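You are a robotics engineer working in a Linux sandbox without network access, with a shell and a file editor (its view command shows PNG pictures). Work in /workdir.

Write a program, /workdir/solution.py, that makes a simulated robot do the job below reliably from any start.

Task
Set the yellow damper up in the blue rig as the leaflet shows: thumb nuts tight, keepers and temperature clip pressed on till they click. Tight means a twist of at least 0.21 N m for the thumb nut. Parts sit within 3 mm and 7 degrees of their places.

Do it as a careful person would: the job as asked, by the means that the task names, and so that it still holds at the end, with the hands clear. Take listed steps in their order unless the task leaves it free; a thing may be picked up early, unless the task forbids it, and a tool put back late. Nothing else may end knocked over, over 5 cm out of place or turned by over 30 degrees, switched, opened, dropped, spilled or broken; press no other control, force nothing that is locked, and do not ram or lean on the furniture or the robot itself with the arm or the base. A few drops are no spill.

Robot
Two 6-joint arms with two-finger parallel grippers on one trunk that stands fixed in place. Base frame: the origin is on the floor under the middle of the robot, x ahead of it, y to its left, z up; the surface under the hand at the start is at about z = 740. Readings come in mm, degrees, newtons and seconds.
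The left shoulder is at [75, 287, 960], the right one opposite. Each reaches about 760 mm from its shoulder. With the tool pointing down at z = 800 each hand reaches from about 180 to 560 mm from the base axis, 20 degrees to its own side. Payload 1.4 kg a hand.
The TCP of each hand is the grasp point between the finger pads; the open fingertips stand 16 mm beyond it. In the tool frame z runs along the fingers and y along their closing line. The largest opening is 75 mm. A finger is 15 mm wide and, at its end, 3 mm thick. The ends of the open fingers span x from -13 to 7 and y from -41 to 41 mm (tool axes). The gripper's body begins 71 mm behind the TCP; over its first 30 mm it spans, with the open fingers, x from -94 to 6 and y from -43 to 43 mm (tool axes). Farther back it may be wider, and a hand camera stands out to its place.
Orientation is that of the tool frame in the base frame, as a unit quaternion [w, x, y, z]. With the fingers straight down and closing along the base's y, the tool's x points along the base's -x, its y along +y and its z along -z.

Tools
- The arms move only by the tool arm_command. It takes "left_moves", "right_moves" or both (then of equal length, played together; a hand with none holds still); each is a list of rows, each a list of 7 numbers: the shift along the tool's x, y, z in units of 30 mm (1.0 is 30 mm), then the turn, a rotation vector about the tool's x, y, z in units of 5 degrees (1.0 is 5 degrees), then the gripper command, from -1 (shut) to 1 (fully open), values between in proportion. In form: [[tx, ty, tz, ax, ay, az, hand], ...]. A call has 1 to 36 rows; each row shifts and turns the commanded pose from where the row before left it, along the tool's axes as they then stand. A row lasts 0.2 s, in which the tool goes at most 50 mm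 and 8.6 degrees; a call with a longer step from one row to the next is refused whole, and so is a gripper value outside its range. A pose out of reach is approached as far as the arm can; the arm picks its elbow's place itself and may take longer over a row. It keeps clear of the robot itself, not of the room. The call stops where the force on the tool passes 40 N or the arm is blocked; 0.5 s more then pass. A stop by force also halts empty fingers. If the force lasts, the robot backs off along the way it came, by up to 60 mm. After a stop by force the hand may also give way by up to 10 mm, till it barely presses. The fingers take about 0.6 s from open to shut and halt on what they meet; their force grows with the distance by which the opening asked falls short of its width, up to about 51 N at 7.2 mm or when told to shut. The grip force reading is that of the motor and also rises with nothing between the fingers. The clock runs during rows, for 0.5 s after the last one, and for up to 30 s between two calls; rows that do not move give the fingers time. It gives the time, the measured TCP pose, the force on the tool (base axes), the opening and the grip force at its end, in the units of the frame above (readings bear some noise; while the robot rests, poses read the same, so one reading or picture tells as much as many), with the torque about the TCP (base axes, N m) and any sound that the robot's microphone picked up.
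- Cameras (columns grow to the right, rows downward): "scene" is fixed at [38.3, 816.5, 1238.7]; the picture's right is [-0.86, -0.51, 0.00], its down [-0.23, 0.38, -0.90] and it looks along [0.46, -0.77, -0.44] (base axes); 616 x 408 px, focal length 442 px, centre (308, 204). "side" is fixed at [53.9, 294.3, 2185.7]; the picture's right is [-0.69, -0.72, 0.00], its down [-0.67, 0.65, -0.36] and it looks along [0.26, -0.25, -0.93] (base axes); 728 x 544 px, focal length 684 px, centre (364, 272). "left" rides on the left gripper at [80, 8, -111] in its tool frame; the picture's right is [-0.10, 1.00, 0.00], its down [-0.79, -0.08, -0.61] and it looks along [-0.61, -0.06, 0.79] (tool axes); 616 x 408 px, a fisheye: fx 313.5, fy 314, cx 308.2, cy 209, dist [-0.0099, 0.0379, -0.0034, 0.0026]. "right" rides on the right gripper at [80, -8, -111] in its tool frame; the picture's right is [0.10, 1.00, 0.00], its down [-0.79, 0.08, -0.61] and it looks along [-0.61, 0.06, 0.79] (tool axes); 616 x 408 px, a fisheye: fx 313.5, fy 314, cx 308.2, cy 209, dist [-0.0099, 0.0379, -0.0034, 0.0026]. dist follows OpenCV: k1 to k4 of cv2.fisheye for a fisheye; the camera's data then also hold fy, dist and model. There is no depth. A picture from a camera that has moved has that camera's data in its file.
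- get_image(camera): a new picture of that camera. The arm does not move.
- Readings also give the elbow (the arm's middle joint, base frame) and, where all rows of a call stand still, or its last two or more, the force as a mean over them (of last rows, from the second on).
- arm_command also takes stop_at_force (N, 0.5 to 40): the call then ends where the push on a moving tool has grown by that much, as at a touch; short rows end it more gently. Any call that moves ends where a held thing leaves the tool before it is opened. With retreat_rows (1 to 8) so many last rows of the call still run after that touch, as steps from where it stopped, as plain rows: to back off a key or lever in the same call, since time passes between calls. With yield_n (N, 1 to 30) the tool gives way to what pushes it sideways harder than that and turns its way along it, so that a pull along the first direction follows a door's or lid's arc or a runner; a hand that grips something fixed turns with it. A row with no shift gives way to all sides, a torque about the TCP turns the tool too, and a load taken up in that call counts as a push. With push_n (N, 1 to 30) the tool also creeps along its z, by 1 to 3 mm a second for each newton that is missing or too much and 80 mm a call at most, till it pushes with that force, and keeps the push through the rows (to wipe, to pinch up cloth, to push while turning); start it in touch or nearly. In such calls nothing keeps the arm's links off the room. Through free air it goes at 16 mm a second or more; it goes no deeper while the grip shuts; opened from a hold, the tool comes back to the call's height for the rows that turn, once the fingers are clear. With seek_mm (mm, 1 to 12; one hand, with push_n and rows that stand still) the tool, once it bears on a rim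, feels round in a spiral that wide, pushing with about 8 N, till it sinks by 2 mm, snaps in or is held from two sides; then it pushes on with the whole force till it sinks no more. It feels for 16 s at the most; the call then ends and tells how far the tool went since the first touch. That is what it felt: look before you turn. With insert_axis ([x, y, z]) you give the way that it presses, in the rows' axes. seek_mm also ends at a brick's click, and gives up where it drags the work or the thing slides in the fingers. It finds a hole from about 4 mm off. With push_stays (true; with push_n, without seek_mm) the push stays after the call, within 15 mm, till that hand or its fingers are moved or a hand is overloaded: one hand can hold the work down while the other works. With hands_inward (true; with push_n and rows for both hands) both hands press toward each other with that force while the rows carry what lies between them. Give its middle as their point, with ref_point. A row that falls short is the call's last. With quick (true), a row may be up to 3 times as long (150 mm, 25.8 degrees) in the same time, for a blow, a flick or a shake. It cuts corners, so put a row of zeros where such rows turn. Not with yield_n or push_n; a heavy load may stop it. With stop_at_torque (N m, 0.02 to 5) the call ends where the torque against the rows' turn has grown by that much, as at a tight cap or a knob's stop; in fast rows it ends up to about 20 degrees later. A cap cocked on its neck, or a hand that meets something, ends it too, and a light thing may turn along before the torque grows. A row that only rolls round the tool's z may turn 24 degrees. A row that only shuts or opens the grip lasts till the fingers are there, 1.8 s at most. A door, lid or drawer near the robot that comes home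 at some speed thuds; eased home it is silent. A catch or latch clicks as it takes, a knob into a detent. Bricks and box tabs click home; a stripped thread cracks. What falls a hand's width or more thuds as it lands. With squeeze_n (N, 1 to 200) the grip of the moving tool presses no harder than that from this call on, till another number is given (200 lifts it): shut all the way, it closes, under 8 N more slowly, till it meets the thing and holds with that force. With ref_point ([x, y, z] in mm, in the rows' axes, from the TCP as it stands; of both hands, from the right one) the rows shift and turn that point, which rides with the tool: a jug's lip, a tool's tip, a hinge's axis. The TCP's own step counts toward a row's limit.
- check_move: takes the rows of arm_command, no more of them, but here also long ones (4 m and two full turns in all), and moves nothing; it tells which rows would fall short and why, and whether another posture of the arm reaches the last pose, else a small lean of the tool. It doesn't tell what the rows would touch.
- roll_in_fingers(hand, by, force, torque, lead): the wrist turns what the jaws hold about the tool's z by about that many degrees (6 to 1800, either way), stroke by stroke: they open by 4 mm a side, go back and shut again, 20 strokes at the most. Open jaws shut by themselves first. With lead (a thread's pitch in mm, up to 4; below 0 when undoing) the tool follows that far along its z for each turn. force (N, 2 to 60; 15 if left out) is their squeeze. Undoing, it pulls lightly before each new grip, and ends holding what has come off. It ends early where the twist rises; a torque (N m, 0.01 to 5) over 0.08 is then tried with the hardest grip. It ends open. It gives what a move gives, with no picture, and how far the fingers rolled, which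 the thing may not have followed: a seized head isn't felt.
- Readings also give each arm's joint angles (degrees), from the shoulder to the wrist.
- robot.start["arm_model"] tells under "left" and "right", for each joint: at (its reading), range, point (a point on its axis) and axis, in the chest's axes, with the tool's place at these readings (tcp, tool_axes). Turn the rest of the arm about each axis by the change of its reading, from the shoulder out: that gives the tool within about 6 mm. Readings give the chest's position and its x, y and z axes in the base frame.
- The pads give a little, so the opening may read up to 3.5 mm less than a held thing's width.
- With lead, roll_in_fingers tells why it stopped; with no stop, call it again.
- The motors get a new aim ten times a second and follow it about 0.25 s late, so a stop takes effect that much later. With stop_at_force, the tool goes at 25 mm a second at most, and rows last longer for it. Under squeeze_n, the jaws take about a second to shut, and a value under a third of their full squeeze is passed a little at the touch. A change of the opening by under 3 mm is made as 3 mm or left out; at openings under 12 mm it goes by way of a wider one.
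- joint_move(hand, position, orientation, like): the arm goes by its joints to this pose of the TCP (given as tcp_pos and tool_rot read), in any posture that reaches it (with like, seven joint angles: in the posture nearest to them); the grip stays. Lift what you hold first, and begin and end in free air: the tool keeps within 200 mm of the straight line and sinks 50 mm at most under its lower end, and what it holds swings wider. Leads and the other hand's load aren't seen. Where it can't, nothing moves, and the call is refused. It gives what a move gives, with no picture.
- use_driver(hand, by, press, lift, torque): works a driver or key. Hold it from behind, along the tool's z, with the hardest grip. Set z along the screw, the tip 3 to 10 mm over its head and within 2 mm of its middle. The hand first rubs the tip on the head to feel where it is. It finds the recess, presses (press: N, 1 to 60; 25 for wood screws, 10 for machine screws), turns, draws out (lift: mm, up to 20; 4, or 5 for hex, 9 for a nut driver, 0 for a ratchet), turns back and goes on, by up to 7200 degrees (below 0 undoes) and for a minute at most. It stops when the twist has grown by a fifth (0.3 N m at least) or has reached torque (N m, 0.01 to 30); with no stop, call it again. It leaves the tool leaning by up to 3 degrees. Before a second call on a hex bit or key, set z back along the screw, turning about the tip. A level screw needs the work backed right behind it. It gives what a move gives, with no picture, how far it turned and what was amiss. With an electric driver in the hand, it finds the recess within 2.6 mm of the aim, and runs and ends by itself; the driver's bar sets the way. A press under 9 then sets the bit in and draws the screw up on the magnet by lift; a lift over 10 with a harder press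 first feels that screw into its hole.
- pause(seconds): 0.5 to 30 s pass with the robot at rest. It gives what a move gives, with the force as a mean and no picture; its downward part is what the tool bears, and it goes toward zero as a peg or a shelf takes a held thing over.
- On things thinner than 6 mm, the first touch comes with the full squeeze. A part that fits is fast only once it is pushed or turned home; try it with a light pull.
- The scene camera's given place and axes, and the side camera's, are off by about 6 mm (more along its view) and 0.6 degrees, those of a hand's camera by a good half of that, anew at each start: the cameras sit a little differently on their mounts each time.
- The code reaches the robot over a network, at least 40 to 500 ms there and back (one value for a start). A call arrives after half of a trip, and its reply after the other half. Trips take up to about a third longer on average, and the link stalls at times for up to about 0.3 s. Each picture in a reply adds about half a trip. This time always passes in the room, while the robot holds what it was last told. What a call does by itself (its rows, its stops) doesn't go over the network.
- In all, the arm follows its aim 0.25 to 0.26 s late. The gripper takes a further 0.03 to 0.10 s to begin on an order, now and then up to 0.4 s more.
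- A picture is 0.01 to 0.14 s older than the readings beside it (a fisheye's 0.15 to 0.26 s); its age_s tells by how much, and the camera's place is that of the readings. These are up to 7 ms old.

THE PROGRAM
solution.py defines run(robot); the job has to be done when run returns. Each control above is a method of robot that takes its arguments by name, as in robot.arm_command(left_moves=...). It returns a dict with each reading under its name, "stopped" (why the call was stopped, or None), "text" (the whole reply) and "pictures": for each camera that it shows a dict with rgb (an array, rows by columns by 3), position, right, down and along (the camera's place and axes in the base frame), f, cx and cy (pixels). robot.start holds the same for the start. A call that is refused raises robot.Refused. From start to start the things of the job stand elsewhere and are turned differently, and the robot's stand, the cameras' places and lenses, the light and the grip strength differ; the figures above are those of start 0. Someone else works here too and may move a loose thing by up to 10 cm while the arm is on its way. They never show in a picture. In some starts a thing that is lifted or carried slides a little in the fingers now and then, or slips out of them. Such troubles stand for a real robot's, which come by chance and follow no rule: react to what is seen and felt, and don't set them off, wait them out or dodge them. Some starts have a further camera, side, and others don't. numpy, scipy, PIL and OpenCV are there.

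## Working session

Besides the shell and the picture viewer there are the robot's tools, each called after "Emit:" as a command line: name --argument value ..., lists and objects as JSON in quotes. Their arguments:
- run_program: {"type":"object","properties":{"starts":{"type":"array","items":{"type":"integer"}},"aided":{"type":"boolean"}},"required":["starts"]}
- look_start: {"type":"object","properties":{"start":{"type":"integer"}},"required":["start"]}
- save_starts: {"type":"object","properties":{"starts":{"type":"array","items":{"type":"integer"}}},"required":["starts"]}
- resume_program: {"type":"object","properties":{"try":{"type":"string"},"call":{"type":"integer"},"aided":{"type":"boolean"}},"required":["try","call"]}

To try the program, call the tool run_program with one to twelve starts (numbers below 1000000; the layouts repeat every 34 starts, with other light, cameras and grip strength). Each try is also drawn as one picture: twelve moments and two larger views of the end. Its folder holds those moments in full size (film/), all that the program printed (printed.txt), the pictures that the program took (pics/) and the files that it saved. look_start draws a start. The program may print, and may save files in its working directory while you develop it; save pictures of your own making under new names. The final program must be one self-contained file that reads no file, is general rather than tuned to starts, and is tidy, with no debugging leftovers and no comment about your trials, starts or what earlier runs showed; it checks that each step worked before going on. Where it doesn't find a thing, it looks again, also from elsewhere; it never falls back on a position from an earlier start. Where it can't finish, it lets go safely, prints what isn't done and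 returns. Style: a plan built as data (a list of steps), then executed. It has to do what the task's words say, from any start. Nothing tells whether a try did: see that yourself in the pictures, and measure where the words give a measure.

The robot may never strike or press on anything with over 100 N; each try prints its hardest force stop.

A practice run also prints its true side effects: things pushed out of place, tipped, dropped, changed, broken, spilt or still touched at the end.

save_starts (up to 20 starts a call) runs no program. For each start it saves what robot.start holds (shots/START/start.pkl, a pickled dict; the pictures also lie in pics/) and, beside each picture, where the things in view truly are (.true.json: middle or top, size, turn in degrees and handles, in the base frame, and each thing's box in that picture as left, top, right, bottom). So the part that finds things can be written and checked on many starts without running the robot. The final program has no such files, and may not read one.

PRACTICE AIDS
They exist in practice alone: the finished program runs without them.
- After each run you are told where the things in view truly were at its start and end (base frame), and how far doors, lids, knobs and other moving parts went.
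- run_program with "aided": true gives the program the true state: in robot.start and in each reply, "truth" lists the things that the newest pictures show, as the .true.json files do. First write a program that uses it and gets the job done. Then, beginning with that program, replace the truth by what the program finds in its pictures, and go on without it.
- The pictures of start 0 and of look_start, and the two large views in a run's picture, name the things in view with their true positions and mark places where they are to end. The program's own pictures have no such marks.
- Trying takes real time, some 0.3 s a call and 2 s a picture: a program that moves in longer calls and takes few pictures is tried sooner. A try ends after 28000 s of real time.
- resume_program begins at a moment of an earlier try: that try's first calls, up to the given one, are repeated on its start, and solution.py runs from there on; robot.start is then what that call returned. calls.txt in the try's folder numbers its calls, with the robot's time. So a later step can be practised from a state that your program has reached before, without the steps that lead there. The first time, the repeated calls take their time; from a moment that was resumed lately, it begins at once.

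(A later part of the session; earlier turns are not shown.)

```bash
cd /workdir; ls; wc -l src/*; cat build.sh
```

```text
__pycache__
ba.py
ba2.py
build.sh
c1.py
c1x.py
c2.py
c3.py
c4.py
c5.py
col.py
cr.py
crop.py
cu.py
d1.py
d2.py
d3.py
d4.py
dev.py
dv.py
e1.py
ed.py
ex.py
f1.py
g1.py
g2.py
g3.py
g4.py
g5.py
g6.py
g7.py
h1.py
hc.py
hr.py
id1.py
id2.py
k0.py
k1.py
kin.py
kp.py
l1.py
lib_cam.py
lp.py
m1.py
m2.py
mv.py
o1.py
off.py
opt_look.py
p1.py
p2.py
p3.py
p4.py
p5.py
p6.py
pics
pl.py
plot.py
r1.py
r2.py
r3.py
runs
s1.py
s2.py
s3.py
sh.py
shots
sol.py
solution.py
src
start0
t0.py
t1.py
t2.py
t3.py
t4.py
t5.py
v
vw.py
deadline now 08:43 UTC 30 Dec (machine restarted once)
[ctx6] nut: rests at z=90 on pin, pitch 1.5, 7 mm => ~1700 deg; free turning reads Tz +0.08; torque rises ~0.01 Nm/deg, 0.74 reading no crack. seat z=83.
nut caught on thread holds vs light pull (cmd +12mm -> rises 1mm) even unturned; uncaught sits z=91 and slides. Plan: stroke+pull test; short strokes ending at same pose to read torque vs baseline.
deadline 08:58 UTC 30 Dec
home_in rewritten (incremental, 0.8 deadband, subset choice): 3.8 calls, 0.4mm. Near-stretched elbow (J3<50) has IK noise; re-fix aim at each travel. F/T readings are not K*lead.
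   79 src/a_geom.py
  107 src/b_arm.py
  132 src/c_shape.py
   73 src/d_models.py
  139 src/d_parts.py
  140 src/e_view.py
  188 src/f_hand.py
  122 src/g_calibrate.py
  135 src/h_find.py
  200 src/i_plan.py
   38 src/j_steps.py
  243 src/k_bench.py
 1596 total
#!/bin/bash
cd /workdir; cat src/[a-y]_*.py > sol.py
```

```bash
cd /workdir; cat src/a_geom.py src/b_arm.py src/c_shape.py
```

```text
import copy
import functools
import itertools
from dataclasses import dataclass, field

import cv2
import numpy as np
from scipy import ndimage
from scipy.optimize import least_squares
from scipy.spatial.transform import Rotation

# ---------------------------------------------------------------- geometry (mm, degrees)

X, Y, Z = np.eye(3)


def turn(axis, degrees):
    """Rotation matrix about a unit axis."""
    return cv2.Rodrigues(np.radians(degrees) * np.asarray(axis, float))[0]


def frame(position=(0, 0, 0), rotation=None):
    """A 4 x 4 pose."""
    pose = np.eye(4)
    pose[:3, 3] = position
    if rotation is not None:
        pose[:3, :3] = rotation
    return pose


def flat(x, y, z, yaw=0.0):
    """An upright pose."""
    return frame((x, y, z), turn(Z, yaw))


def inverse(pose):
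    return frame(-pose[:3, :3].T @ pose[:3, 3], pose[:3, :3].T)


def apply(pose, points):
    return np.asarray(points, float) @ pose[:3, :3].T + pose[:3, 3]


def shifted(pose, shift):
    return frame(pose[:3, 3] + shift, pose[:3, :3])


def nudged(pose, step, about=None):
    """The pose moved by step = (shift, rotation vector), turning about a point."""
    about = pose[:3, 3] if about is None else about
    rotation = turn(step[3:], 1.0)
    return frame(rotation @ (pose[:3, 3] - about) + about + step[:3], rotation @ pose[:3, :3])


def rotation_vector(rotation):
    return np.degrees(Rotation.from_matrix(rotation).as_rotvec())


def difference(pose, origin):
    """The step that nudges origin onto pose."""
    return np.r_[pose[:3, 3] - origin[:3, 3], rotation_vector(pose[:3, :3] @ origin[:3, :3].T)]


def yaw_of(pose):
    return np.degrees(np.arctan2(pose[1, 0] - pose[0, 1], pose[0, 0] + pose[1, 1]))


def tilt_of(pose):
    return np.degrees(np.arccos(np.clip(pose[2, 2], -1, 1)))


def wrap(degrees, period=360.0):
    return (degrees + period / 2) % period - period / 2


def norm(vector):
    return np.linalg.norm(vector, axis=-1)


# ---------------------------------------------------------------- arm kinematics

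SIDES = {"left": 1.0, "right": -1.0}
LOWEST = np.array([-148.0, -88.0, 13.8, -88.0, 2.0, -118.0])
HIGHEST = np.array([173.0, 118.0, 175.0, 88.0, 178.0, 118.0])
UPPER_ARM, FOREARM, FOREARM_BEND, WRIST_LINK = 264.0, np.hypot(245, 60), np.arctan2(60, 245), 74.0
WRIST_IN_TOOL = np.array([-44.0, 0.0, -166.3])


def dot(first, second):
    return (first * second).sum(-1, keepdims=True)


def shoulder(side):
    return np.array([60.0, 300.0 * side, 960.0])


def skeleton(side, joints):
    """For joint angles (..., 6): the tool's poses, a point on each joint's axis, and those axes."""
    q1, q2, q3, q4, q5, q6 = np.moveaxis(np.radians(joints)[..., None], -2, 0)
    out = X * np.cos(q1) - side * Y * np.sin(q1)
    across = np.cross(Z, out)

    def raised(angle):
        return out * np.sin(angle) + Z * np.cos(angle)

    base = shoulder(side) + 20 * out
    elbow = base + UPPER_ARM * raised(q2)
    cuff = elbow + FOREARM * raised(q2 + q3 - FOREARM_BEND)
    link, back = raised(q2 + q3 + q4), raised(q2 + q3 + q4 + np.pi / 2)
    wrist = cuff + WRIST_LINK * link
    z = link * np.sin(q5) - side * across * np.cos(q5)
    x = back * np.cos(q6) - side * np.cross(z, back) * np.sin(q6)
    poses = np.zeros(x.shape[:-1] + (4, 4))
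    poses[..., :3, :] = np.stack([x, np.cross(z, x), z, wrist - WRIST_IN_TOOL[0] * x - WRIST_IN_TOOL[2] * z], -1)
    poses[..., 3, 3] = 1
    return (poses, np.stack([base - 20 * out, base, elbow, cuff, wrist, wrist], -2),
            np.stack([0 * out - side * Z, across, across, across, -side * back, -side * z], -2))


def forward(side, joints):
    return skeleton(side, joints)[0]


def backward(side, poses):
    """Joint angles for tool poses (..., 4, 4). Out of reach, the elbow comes out overstretched."""
    x, z = poses[..., :3, 0], poses[..., :3, 2]
    reach = poses[..., :3, 3] + WRIST_IN_TOOL[0] * x + WRIST_IN_TOOL[2] * z - shoulder(side)
    radius = norm(reach[..., :2])[..., None]
    out = reach * (1, 1, 0) / radius
    pitch = np.arctan2(dot(z, out), z[..., 2:]) % (2 * np.pi)
    q5 = np.arccos(np.clip(-side * dot(z, np.cross(Z, out)), -1, 1))
    far, high = radius - 20 - WRIST_LINK * np.sin(pitch), reach[..., 2:] - WRIST_LINK * np.cos(pitch)
    cosine = (far ** 2 + high ** 2 - UPPER_ARM ** 2 - FOREARM ** 2) / (2 * UPPER_ARM * FOREARM)
    bend = np.arccos(np.clip(cosine, -1, 1)) - np.maximum(cosine - 1, 0)
    q2 = np.arctan2(far, high) - np.arctan2(FOREARM * np.sin(bend), UPPER_ARM + FOREARM * np.cos(bend))
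    q3 = bend + FOREARM_BEND
    back = out * np.cos(pitch) - Z * np.sin(pitch)
    q6 = -side * np.arctan2(dot(np.cross(back, x), z), dot(back, x))
    q1 = -side * np.arctan2(out[..., 1:2], out[..., :1])
    return np.degrees(np.concatenate([q1, q2, q3, pitch - q2 - q3, q5, q6], -1))


def slack(joints):
    """Degrees to the nearest joint limit, or to where the upper arm leans on the chest."""
    room = np.minimum(joints - LOWEST, HIGHEST - joints)
    room[..., 1] = np.minimum(room[..., 1], joints[..., 1] + 22)
    room[..., 2] = np.minimum((joints[..., 2] - LOWEST[2] - 8) / 2, HIGHEST[2] - joints[..., 2])
    return room.min(-1)


def trunk_gap(poses):
    """How far tool poses in the base frame are from where the arm refuses to go."""
    balls = np.array([(73, 0, -127, 13), (-22, 0, -35, 42), (-30, 0, -84, 58)])
    centres = poses[..., ::2, :3] @ balls[:, :3].T + poses[..., ::2, 3:] - ((172,), (871,))
    return (np.linalg.norm(np.maximum(centres, 0), axis=-2) - balls[:, 3]).min(-1)


def jacobian(side, joints, point):
    """How a point of the tool shifts (mm) and turns (degrees) for a degree of each joint."""
    pose, points, axes = skeleton(side, joints)
    return np.c_[np.radians(np.cross(axes, apply(pose, point) - points)), axes].T


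def gravity_torques(side, joints):
    """About what each joint bears of the arm's own weight (N m)."""
    poses, points, axes = skeleton(side, joints)
    centres = [(points[..., j, :] + points[..., j + 1, :]) / 2 for j in (1, 2, 3)]
    centres += [points[..., 4, :] + along * poses[..., :3, 2] for along in (20, 80)]
    torques = np.zeros(np.shape(joints))
    for last, (mass, centre) in enumerate(zip((1.4, 1.0, 0.45, 0.4, 0.7), centres), 2):
        moments = np.cross(centre[..., None, :] - points, -9.81e-3 * mass * Z)
        torques[..., :last] += dot(moments, axes)[..., :last, 0]
    return torques


def pointing(yaw=0.0, pitch=0.0):
    """Tool rotation: fingers down, then swung by pitch toward the heading yaw."""
    return turn(Z, yaw) @ turn(Y, -pitch) @ np.diag([-1.0, 1.0, -1.0])


def heading(side, position):
    """The direction from the shoulder to a place."""
    offset = np.asarray(position)[:2] - shoulder(side)[:2]
    return np.degrees(np.arctan2(offset[1], offset[0]))


# ---------------------------------------------------------------- shapes

class Shape:
    """Boxes and cylinders, with the edges of them that show in a picture."""

    def __init__(self, spacing=2.0):
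        self.spacing = spacing
        self.boxes, self.cylinders, self.outlines = [], [], []
        self.points, self.tangents = np.zeros((0, 3)), np.zeros((0, 3))

    def _add(self, points, tangents):
        self.points = np.vstack([self.points, points])
        self.tangents = np.vstack([self.tangents, np.broadcast_to(tangents, points.shape)])
        return self

    def _along(self, length):
        count = max(2, int(length / self.spacing))
        return (np.arange(count) + 0.5) / count

    def line(self, start, end):
        start, span = np.array(start, float), np.subtract(end, start)
        return self._add(start + self._along(norm(span))[:, None] * span, span / norm(span))

    def path(self, corners):
        for start, end in zip(corners, corners[1:]):
            self.line(start, end)
        return self

    def rectangle(self, xs, ys, z):
        return self.path([(xs[i], ys[j], z) for i, j in ((0, 0), (1, 0), (1, 1), (0, 1), (0, 0))])

    def circle(self, centre, radius, axis=2):
        angles = 2 * np.pi * self._along(max(2 * np.pi * radius, 12 * self.spacing))[:, None]
        u, v = np.eye(3)[(axis + 1) % 3], np.eye(3)[(axis + 2) % 3]
        return self._add(centre + radius * (u * np.cos(angles) + v * np.sin(angles)),
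                         v * np.cos(angles) - u * np.sin(angles))

    def box(self, xs, ys, zs, edges="top sides"):
        self.boxes.append(np.array([xs, ys, zs], float).T)
        if "top" in edges:
            self.rectangle(xs, ys, zs[1])
        if "foot" in edges:
            self.rectangle(xs, ys, zs[0])
        if "sides" in edges:
            for x, y in itertools.product(xs, ys):
                self.line((x, y, zs[0]), (x, y, zs[1]))
        return self

    def cylinder(self, centre, radius, span, edges="top sides", axis=2):
        """centre: the two coordinates across the axis; span: the two ends along it."""
        foot, top = (np.insert(np.array(centre, float), axis, end) for end in span)
        self.cylinders.append((foot, radius, span[1] - span[0], axis))
        if "top" in edges:
            self.circle(top, radius, axis)
        if "foot" in edges:
            self.circle(foot, radius, axis)
        if "sides" in edges:
            self.outlines.append((foot + self._along(span[1] - span[0])[:, None] * (top - foot),
                                  radius, np.eye(3)[axis]))
        return self

    @property
    def reach(self):
        """How far the shape goes from its origin."""
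        return norm(self.points).max()

    def edges(self, eye):
        """Points and tangents of all edges, with the cylinders' outlines as seen from eye."""
        points, tangents = [self.points], [self.tangents]
        for spine, radius, axis in self.outlines:
            toward = eye - spine[0]
            toward = toward - (toward @ axis) * axis
            distance = norm(toward)
            if distance > 1.5 * radius:
                cosine = radius / distance
                across = np.cross(axis, toward) * np.sqrt(1 - cosine ** 2)
                for side in (1, -1):
                    points.append(spine + (toward * cosine + side * across) * cosine)
                    tangents.append(np.broadcast_to(axis, spine.shape))
        return np.vstack(points), np.vstack(tangents)

    def hides(self, eye, points, grow=-0.25):
        """Which of the points lie behind the solids, grown by a margin, as seen from eye."""
        rays = points - eye
        rays = np.where(np.abs(rays) < 1e-9, 1e-9, rays)
        hidden = np.zeros(len(points), bool)
        for low, high in self.boxes:
            first, second = (low - grow - eye) / rays, (high + grow - eye) / rays
            enter, leave = np.minimum(first, second).max(1), np.maximum(first, second).min(1)
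            hidden |= (enter < leave) & (enter < 1) & (leave > 0)
        for foot, radius, length, axis in self.cylinders:
            across = [(axis + 1) % 3, (axis + 2) % 3]
            start, step = (eye - foot)[across], rays[:, across]
            a, b = (step * step).sum(1), step @ start
            root = np.sqrt(np.maximum(b * b - a * (start @ start - (radius + grow) ** 2), 0))
            first = (foot[axis] - grow - eye[axis]) / rays[:, axis]
            second = (foot[axis] + length + grow - eye[axis]) / rays[:, axis]
            enter = np.maximum(np.minimum(first, second), (-b - root) / a)
            leave = np.minimum(np.maximum(first, second), (-b + root) / a)
            hidden |= (enter < leave) & (enter < 1) & (leave > 0)
        return hidden

    def skin(self, spacing):
        """Points all over the solids' surfaces."""
        def steps(low, high):
            return np.linspace(low, high, int(np.ceil((high - low) / spacing)) + 1)

        faces = []
        for box, axis in itertools.product(self.boxes, range(3)):
            lines = [box[:, axis] if other == axis else steps(*box[:, other]) for other in range(3)]
            faces.append(np.stack(np.meshgrid(*lines), -1).reshape(-1, 3))
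        for foot, radius, length, axis in self.cylinders:
            rims = [(radius, along) for along in steps(0, length)]
            rims += itertools.product(steps(0, radius)[:-1], (0, length))
            for size, along in rims:
                angles = steps(0, 2 * np.pi * size) / max(size, 1e-9)
                faces.append(foot + np.insert(size * np.c_[np.cos(angles), np.sin(angles)], axis, along, 1))
        return np.vstack(faces)

    def distance(self, points):
        """How far each point is from the solids (negative inside)."""
        nearest = np.full(points.shape[:-1], np.inf)
        gaps = [np.maximum(low - points, points - high) for low, high in self.boxes]
        for foot, radius, length, axis in self.cylinders:
            offset = points - foot
            gaps.append(np.stack([norm(np.delete(offset, axis, -1)) - radius,
                                  np.abs(offset[..., axis] - length / 2) - length / 2], -1))
        for gap in gaps:
            nearest = np.minimum(nearest, norm(np.maximum(gap, 0)) + np.minimum(gap.max(-1), 0))
        return nearest
```

```bash
cd /workdir; cat src/d_models.py src/d_parts.py src/e_view.py
```

```text
# ---------------------------------------------------------------- the rig and the hand

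TABLE = 740.0
PLATE = np.array([[-88.0, 58.0], [-243.0, 247.4]])
FULL_OPENING = 75.0


def rig_shape():
    """The rig; x = 0 is the damper's axis and z = 0 the table."""
    rig = Shape(2.5).box(*PLATE, (2, 12), "top foot")
    rig.box(PLATE[0] + (2, -2), PLATE[1] + (2, -2), (0, 14), "")
    rig.box((-22.2, 22.2), (126.2, 230.4), (12, 18.4), "top")
    rig.box((-31.4, 31.4), (-150.2, -81.7), (12, 18.3), "top")
    rig.box((-75.3, -31), (-118.1, -97.7), (12, 18.3), "")
    rig.path([(-33, -118.1, 18.4), (-75.3, -118.1, 18.4), (-75.3, -97.7, 18.4), (-33, -97.7, 18.4)])
    rig.box((-28, 28), (-243, -163), (12, 61.5), "")
    rig.rectangle((-40.1, -27.6), (156.8, 217.3), 14.3).rectangle((-15.3, 15.3), (-233.1, -172.5), 62.4)
    rig.spacing = 1.2
    for x, y in itertools.product((-75.9, 46.3), (-230.9, 235.2)):
        rig.circle((x, y, 16.6), 4.1)
    for dowel in ((0, 214), (0, 188), (17, -131), (-17, -131)):
        rig.cylinder(dowel, 3.9, (20, 41.6))
    for post in ((34, 27), (-34, 27)):
        rig.cylinder(post, 3.8, (18, 100.6), "top").cylinder(post, 8.1, (12, 18), "top")
    for stud in ((-66, 92), (-66, -108)):
        rig.cylinder(stud, 6.9, (12, 33), "top").cylinder(stud, 2.9, (33, 50.3))
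    return rig


def finger_outlines():
    """The open fingers' outlines as their camera sees them, in the tool frame."""
    fingers = Shape(1.5)
    for side in (-1, 1):
        for outline in ([(-7.2, 0.5, 14), (-14.7, 0.5, 7), (-42.2, 0.5, -35)],
                        [(6, 3.7, 11), (7.6, 6.8, -13.5), (7.4, 20.2, -45)]):
            fingers.path([(x, side * (FULL_OPENING / 2 + y), z) for x, y, z in outline])
    fingers.spacing = 0.25
    for side in (-1, 1):
        fingers.line((4, side * 38.0, 18.7), (4, side * 40.0, 18.7))
    return fingers


def finger_pieces(opening):
    """Corners of the convex pieces of the fingers and of their rack, in the tool frame."""
    levels = [(17, -8, 6, 3.5), (-13.5, -28, 8, 7), (-62, -60, 10, 27)]  # z, back, front, thickness
    pieces = [np.array([(x, side * (opening / 2 + y), z) for z, back, front, thickness in pair
                        for x in (back, front) for y in (0, thickness)])
              for pair in zip(levels, levels[1:]) for side in (-1, 1)]
    return pieces + [np.array(list(itertools.product((-60, 10), (y, y + 25), (-56, -100))), float)
                     for y in np.arange(-62.5, 60, 25)]


def finger_skin():
    """Points on the inner and outer faces of the finger on the +y side, as if the grip were shut."""
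    inner, outer = [], []
    for z in (17, 12, 7, 1, -5, -11, -18, -25, -32, -40, -48, -56, -64):
        back, front, thickness = (np.interp(-z, (-17, 13.5, 62), ends) for ends in ((-8, -28, -60), (6, 8, 10), (3.3, 7, 27)))
        for x in np.linspace(back, front, int((front - back) / (5 if z > -15 else 8)) + 2):
            inner += [(x, 0, z)] * (z > -20)
            outer.append((x, thickness, z))
    return np.array(inner), np.array(outer)


RIG = rig_shape()
INNER_FACE, OUTER_FACE = finger_skin()
PEDESTAL = Shape().box((150, 165), (-700, 700), (TABLE, 865), "")  # the robot's, in the base frame
GRIPPER_BODY = Shape().box((-94, 10), (-45, 45), (-110, -71), "").box((-60, 10), (-62, 62), (-100, -60), "")
CAMERA_BODY = Shape().box((-13, 13), (-21, 21), (-24, 8), "")
HOUSING = np.vstack([GRIPPER_BODY.skin(16), apply(frame((80, 0, -111), turn(Y, -38)), CAMERA_BODY.skin(14)),
                     np.linspace((10, 0, -125), (80, 0, -120), 6),
                     Shape().cylinder((-44, 0), 36, (-200, -110), "").skin(24)])


# ---------------------------------------------------------------- the parts (z = 0 at the bottom)

def ring(radius, bore, height, bevel, foot=0.6):
    shape = Shape(1.2).cylinder((0, 0), radius, (foot, height - 0.1), "foot sides")
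    return shape.circle((0, 0, height), radius - bevel).circle((0, 0, height), bore)


def block(xs, ys, height, holes, pin_top):
    """A block with dowel holes and an upright pin at the origin."""
    shape = Shape(1.5).box(xs, ys, (0.2, height), "top foot sides")
    for hole in holes:
        shape.circle((*hole, height), 4.2)
    return shape.cylinder((0, 0), 4.9, (height, pin_top - 0.2), "sides").circle((0, 0, pin_top), 3.8)


def bush_shape():
    return ring(14.2, 5.1, 27.2, 0.35, 20).cylinder((0, 0), 10.35, (2, 20), "foot sides")


def keeper_shape():
    return Shape(1.0).cylinder((0, 0), 7.8, (0.5, 13), "foot sides").cylinder((0, 0), 5.9, (13, 14.7), "top")


def damper_shape():
    shape = Shape(1.5)
    for y in (-125, 125):
        shape.cylinder((0, y), 16.8, (8.6, 27.2), "top foot sides").circle((0, y, 28), 11.8)
    shape.spacing = 2.5
    shape.cylinder((0, 18), 18, (-16.7, 104.9), "top foot sides", 1).cylinder((0, 18), 5.3, (-108, -16.7), "sides", 1)
    return shape.circle((0, 54.6, 18), 18, 1).circle((0, 75.7, 18), 18, 1)


def sensor_shape():
    shape = Shape(1.2)
    for y in (-100, 100):
        shape.cylinder((0, y), 7.3, (5, 11.3), "top").circle((0, y, 11.3), 3.9)
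    shape.spacing = 2.0
    shape.box((-8, 8), (-23, 85), (1.7, 14.2), "top foot sides").rectangle((-4.7, 4.7), (-0.2, 60.2), 15.9)
    return shape.cylinder((0, 8), 2.5, (-93, -23), "", 1)


def clip_shape():
    shape = Shape(1.5).box((-22.7, 22.7), (-9.4, 9.4), (25.9, 30), "top foot sides")
    for xs in ((-22.7, -19), (19, 22.7)):
        shape.box(xs, (-9.4, 9.4), (0, 25.9), "foot sides")
    return shape.box((-11.9, 11.9), (-8.3, 8.3), (30, 47.4), "top sides")


def stand_shape():
    shape = Shape(2.0).box((-25, 25), (-55, 55), (0.5, 6), "top")
    for y in (-30, 30):
        shape.cylinder((0, y), 8, (6, 19), "").cylinder((0, y), 3.5, (19, 26), "")
    return shape


def leaflet_shape():
    """The leaflet, which leans back from its foot at x = 0."""
    shape, lean = Shape(4.0), 0.554
    for z in range(0, 280, 20):
        shape.box((lean * z, lean * z + 40), (-210, 210), (z, z + 20), "")
    return shape.path([(100 * lean, -210, 100), (0, -210, 2), (0, 210, 2), (100 * lean, 210, 100)])


def holds(points, axes, width, cost=0.0):
    """Ways to pinch a part: where the fingers' ends meet it, and along which axis. Later points cost more."""
    return [(np.array(point, float), axis, width, cost + 0.25 * rank) for rank, point in enumerate(points) for axis in axes]


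def up(x, y, heights):
    return [(x, y, z) for z in heights]


ACROSS, LENGTHWISE = (X, -X), (Y, -Y)
ALL_ROUND = [turn(Z, yaw) @ X for yaw in range(0, 360, 15)]
UPRIGHT = frame()
ROUND = 24


@dataclass(eq=False)
class Kind:
    name: str
    shape: Shape
    colours: tuple             # its colours, as the pictures are sorted into them
    level: float               # the height at which its outline is sought
    symmetry: int = 1          # how many times it repeats in a turn about its z
    holds: list = field(default_factory=list)
    rests: tuple = (UPRIGHT,)  # the poses in which it can lie on the table
    lookalikes: tuple = (0,)   # the turns after which its outline is about the same


LEAFLET = Kind("leaflet", leaflet_shape(), ("grey", "teal", "blue"), 2)
STAND = Kind("washer stand", stand_shape(), ("grey",), 2, 2)
LOAD_CELL = Kind("load cell", block((-18, 18), (-18, 80), 20, [(0, 41), (0, 67)], 71), ("grey", "purple"), 18, 1,
                 holds([(0, y, 14) for y in (32, 42, 22)], ACROSS, 36) + holds(up(0, 0, (36, 46)), ALL_ROUND, 9.6, 2),
                 lookalikes=(0, 180))
CROSSHEAD = Kind("crosshead", block((-28, 28), (-42, 17), 20, [(-17, -28), (17, -28)], 71), ("red",), 9, 1,
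                 holds([(0, y, 14) for y in (-12, -4)], ACROSS, 56) + holds([(0, -12.5, 14)], LENGTHWISE, 59)
                 + holds(up(0, 0, (36, 46)), ALL_ROUND, 9.6, 1), lookalikes=(0, 90, 180, 270))
SPACER = Kind("spacer", ring(14.65, 5.1, 12, 0.6), ("teal",), 8, ROUND, holds(up(0, 0, (9.5, 11, 12.5, 14)), [X], 29))
DAMPER = Kind("damper", damper_shape(), ("yellow", "green", "grey"), 18, 1,
              [hold for roll in range(-24, 25, 8) for hold in holds(
                  [(0, y, 18) - deep * turn(Y, roll) @ Z for y in (25, 35, 45, 55) for deep in (3, -1)],
                  [turn(Y, roll) @ axis for axis in ACROSS], 36, abs(roll) / 8)])
BUSH = Kind("bush", bush_shape(), ("red",), 18, ROUND, holds(up(0, 0, (24, 26, 28, 30)), [X], 29))
WASHER = Kind("washer", ring(15.7, 5.6, 3.1, 0), ("grey",), 2, ROUND, holds(up(0, 0, (3, 4.5, 6)), [X], 32))
NUT = Kind("thumb nut", ring(14.8, 5.5, 15.6, 0.4, 6).cylinder((0, 0), 10, (0, 6), ""), ("yellow",), 8, ROUND, holds(up(0, 0, (10, 11.5, 13, 14.5)), [X], 30))
SENSOR = Kind("sensor", sensor_shape(), ("purple", "grey"), 8, 1,
              holds([(0, y, z) for y in (20, 5, 35, 50) for z in (10, 13)], ACROSS, 16)
              + holds([(0, -34, z) for z in (10, 12.5)], ACROSS, 5, 8))
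KEEPER = Kind("keeper", keeper_shape(), ("grey",), 8, ROUND, holds(up(0, 0, (9.5, 11, 12.5, 14)), [X], 16))
CLIP = Kind("temperature clip", clip_shape(), ("green",), 8, 2,
            holds([(0, y, z) for z in (41, 44) for y in (0, 3)], ACROSS, 24) + holds(up(0, 0, (38, 41)), [Y], 18),
            (frame((0, 25, 9.7), turn(X, 90)), UPRIGHT))
SADDLE = Kind("saddle", block((-46, 46), (-13, 13), 11.7, [(-34, 0), (34, 0)], 45), ("grey",), 8, 2,
              holds(up(0, 0, (9.5, 11, 12.5)), [Y], 26) + holds(up(0, 0, (25, 30)), ALL_ROUND[:12], 9.6, 1))
WEIGHT = Kind("weight", ring(24.8, 5.4, 13.2, 0), ("grey",), 8, ROUND, holds(up(0, 0, (9.5, 11, 12.5, 14)), [X], 50))


@dataclass(eq=False)
class Thing:
    kind: Kind
    pose: np.ndarray

    @property
    def body(self):
        return self.kind.shape, self.pose

    def distance(self, points):
        return self.kind.shape.distance(apply(inverse(self.pose), points))

    def overlaps(self, other):
        return other.distance(apply(self.pose, self.kind.shape.points)).min() < -2 or self.apart(other.pose) < 12

    def apart(self, pose):
        """How far its middle is from where it would be at that pose."""
        middle = self.kind.shape.points.mean(0)
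        return norm(apply(self.pose, middle) - apply(pose, middle))


# ---------------------------------------------------------------- pictures and edge fitting

TONES = np.array([[0.25, 1, 0.5], [0.5, -1, 0.5], [0.25, 0, -1]], np.float32)  # light, red, yellow


def given_camera_pose(picture):
    axes = np.array([picture["right"], picture["down"], picture["along"]], float).T
    return frame(picture["position"], Rotation.from_matrix(axes).as_matrix())


def sample(image, pixels, how=cv2.INTER_LINEAR):
    return cv2.remap(image, pixels.astype(np.float32), None, how)


class View:
    """A picture of a hand camera; pose is the camera's (x right, y down, z along)."""

    def __init__(self, picture, pose):
        self.pose = pose
        self.rgb = np.ascontiguousarray(picture["rgb"], np.uint8)
        self.focal = np.array([picture["f"], picture.get("fy", picture["f"])])
        self.centre = np.array([picture["cx"], picture["cy"]])
        self.lens = np.r_[np.asarray(picture["dist"], float)[::-1], 1.0]
        self.free = np.zeros(self.rgb.shape[:2], np.uint8)
        self.free[4:-4, 4:-4] = 1
        self.hand = self.links = self.labels = None

    def project(self, points):
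        local = (points - self.pose[:3, 3]) @ self.pose[:3, :3]
        radius = np.maximum(norm(local[..., :2]), 1e-9)
        angle = np.arctan2(radius, local[..., 2])
        bent = angle * np.polyval(self.lens, np.minimum(angle, 1.5) ** 2)
        return self.centre + self.focal * local[..., :2] * (bent / radius)[..., None]

    def rays(self, pixels):
        """The pixels' directions in the camera's axes."""
        offset = (np.asarray(pixels, float) - self.centre) / self.focal
        bent = np.maximum(norm(offset), 1e-9)
        angle = bent
        for _ in range(8):
            angle = bent / np.polyval(self.lens, angle ** 2)
        return np.concatenate([offset * (np.sin(angle) / bent)[..., None], np.cos(angle)[..., None]], -1)

    def blank_out(self, points, margin):
        """Marks what the points' hull covers as not showing the scene."""
        hull = cv2.convexHull(self.project(points).round().astype(np.int32))
        cv2.fillPoly(self.free, [hull], 0)
        cv2.polylines(self.free, [hull], True, 0, 2 * margin + 1)

    def sees(self, points):
        return sample(self.free, self.project(points)[None], cv2.INTER_NEAREST)[0] > 0

    def visible_edges(self, bodies, others=()):
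        """Edge points and tangents of bodies = [(shape, pose)] that nothing hides."""
        eye = self.pose[:3, 3]
        found = [(shape.edges(apply(inverse(pose), eye)), pose) for shape, pose in bodies]
        points = np.vstack([apply(pose, edge[0]) for edge, pose in found])
        tangents = np.vstack([edge[1] @ pose[:3, :3].T for edge, pose in found])
        keep = self.sees(points)
        for group, grow in ((bodies, -0.25), (others, 1.5)):
            for shape, pose in group:
                back = inverse(pose)
                keep[keep] = ~shape.hides(apply(back, eye), apply(back, points[keep]), grow)
        return points[keep], tangents[keep]

    def edge_profiles(self, points, tangents, reach):
        """For each edge point: its normal's gradient by the point's place, and the contrast
        at half-pixel steps along that normal."""
        pixels = self.project(points)
        slopes = np.stack([(self.project(points + 0.1 * axis) - pixels) / 0.1 for axis in np.eye(3)], -1)
        along = np.einsum("nij,nj->ni", slopes, tangents)
        along /= np.maximum(norm(along), 1e-9)[:, None]
        normals = along[:, ::-1] * (1, -1)
        steps = np.arange(-2 * reach - 4, 2 * reach + 5) / 2
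        places = pixels[:, None] + steps[:, None] * normals[:, None]
        tones = sum(sample(self.rgb, places + side * along[:, None], cv2.INTER_CUBIC) @ TONES
                    for side in (-1.0, 0.0, 1.0)) / 3
        contrast = norm(tones[:, 3:] + tones[:, 2:-1] - tones[:, 1:-2] - tones[:, :-3]) / 2
        contrast = (contrast[:, 1:] + contrast[:, :-1]) / (2 * tones[..., 0].mean(1, keepdims=True) + 60)
        contrast *= sample(self.free, places[:, 2:-2], cv2.INTER_NEAREST)
        return np.einsum("ni,nij->nj", normals, slopes), contrast


def on_level(eye, rays, z):
    """Where rays from eye meet the level z."""
    return eye + rays * ((z - eye[..., 2]) / np.minimum(rays[..., 2], -1e-3))[..., None]


def nearest_edges(contrast, expected, width):
    """For each profile the offset (pixels) of the likeliest edge about expected, and its strength."""
    left, middle, right = contrast[:, :-2], contrast[:, 1:-1], contrast[:, 2:]
    peaks = (middle > left) & (middle >= right) & (left > 0) & (right > 0)
    steps = (np.arange(middle.shape[1]) - middle.shape[1] // 2) / 2
    offsets = steps + (right - left) / np.maximum(2 * middle - left - right, 1e-6) / 4
    strength = peaks * middle ** 2 / (middle ** 2 + 0.12 ** 2)
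    score = strength * np.sqrt(middle) * np.exp(-0.5 * ((steps - expected[:, None]) / width) ** 2)
    best = np.arange(len(score)), score.argmax(1)
    return np.where(peaks[best], offsets[best], 0), strength[best]


@dataclass
class Fit:
    step: np.ndarray         # how the bodies have to be nudged
    information: np.ndarray  # inverse covariance of that step, from the pictures alone
    support: float           # share of the visible edges that the pictures confirm
    count: int               # number of visible edge points


def fit_edges(views, bodies, about, spread, others=(), reaches=(8, 4, 2, 2)):
    """Moves bodies = [(shape, pose)] as one, about a point, until their edges lie on those in
    the views. spread: standard deviations (or the covariance) of the six-part step."""
    spread = np.asarray(spread, float)
    prior = np.linalg.inv(spread if spread.ndim == 2 else np.diag(np.maximum(spread, 1e-3) ** 2))
    step, fit = np.zeros(6), Fit(np.zeros(6), np.zeros((6, 6)), 0.0, 0)
    for reach in reaches:
        moved = [(shape, nudged(pose, step, about)) for shape, pose in bodies]
        rows, contrasts = [], []
        for view in views:
            points, tangents = view.visible_edges(moved, others)
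            if len(points):
                gradient, contrast = view.edge_profiles(points, tangents, reach)
                rows.append(np.c_[gradient, np.radians(np.cross(points - about - step[:3], gradient))])
                contrasts.append(contrast)
        if sum(map(len, rows)) < 8:
            return Fit(step, np.zeros((6, 6)), 0.0, 0)
        rows, contrast, change = np.vstack(rows), np.vstack(contrasts), np.zeros(6)
        for width in np.geomspace(reach, max(reach / 3, 0.8), 4):
            offsets, strength = nearest_edges(contrast, rows @ change, width)
            for _ in range(2):
                miss = offsets - rows @ change
                weights = strength / (1 + (miss / width) ** 2) ** 2
                information = (rows.T * weights) @ rows / max(width, 1.5) ** 2
                pull = (rows.T * weights) @ offsets / max(width, 1.5) ** 2
                change = np.linalg.solve(information + prior, pull - prior @ step)
        step = difference(nudged(nudged(frame(about), step), change), frame(about))
        support = np.mean(strength / (1 + (offsets - rows @ change) ** 4))
        fit = Fit(step, information, float(support), len(rows))
    return fit
```

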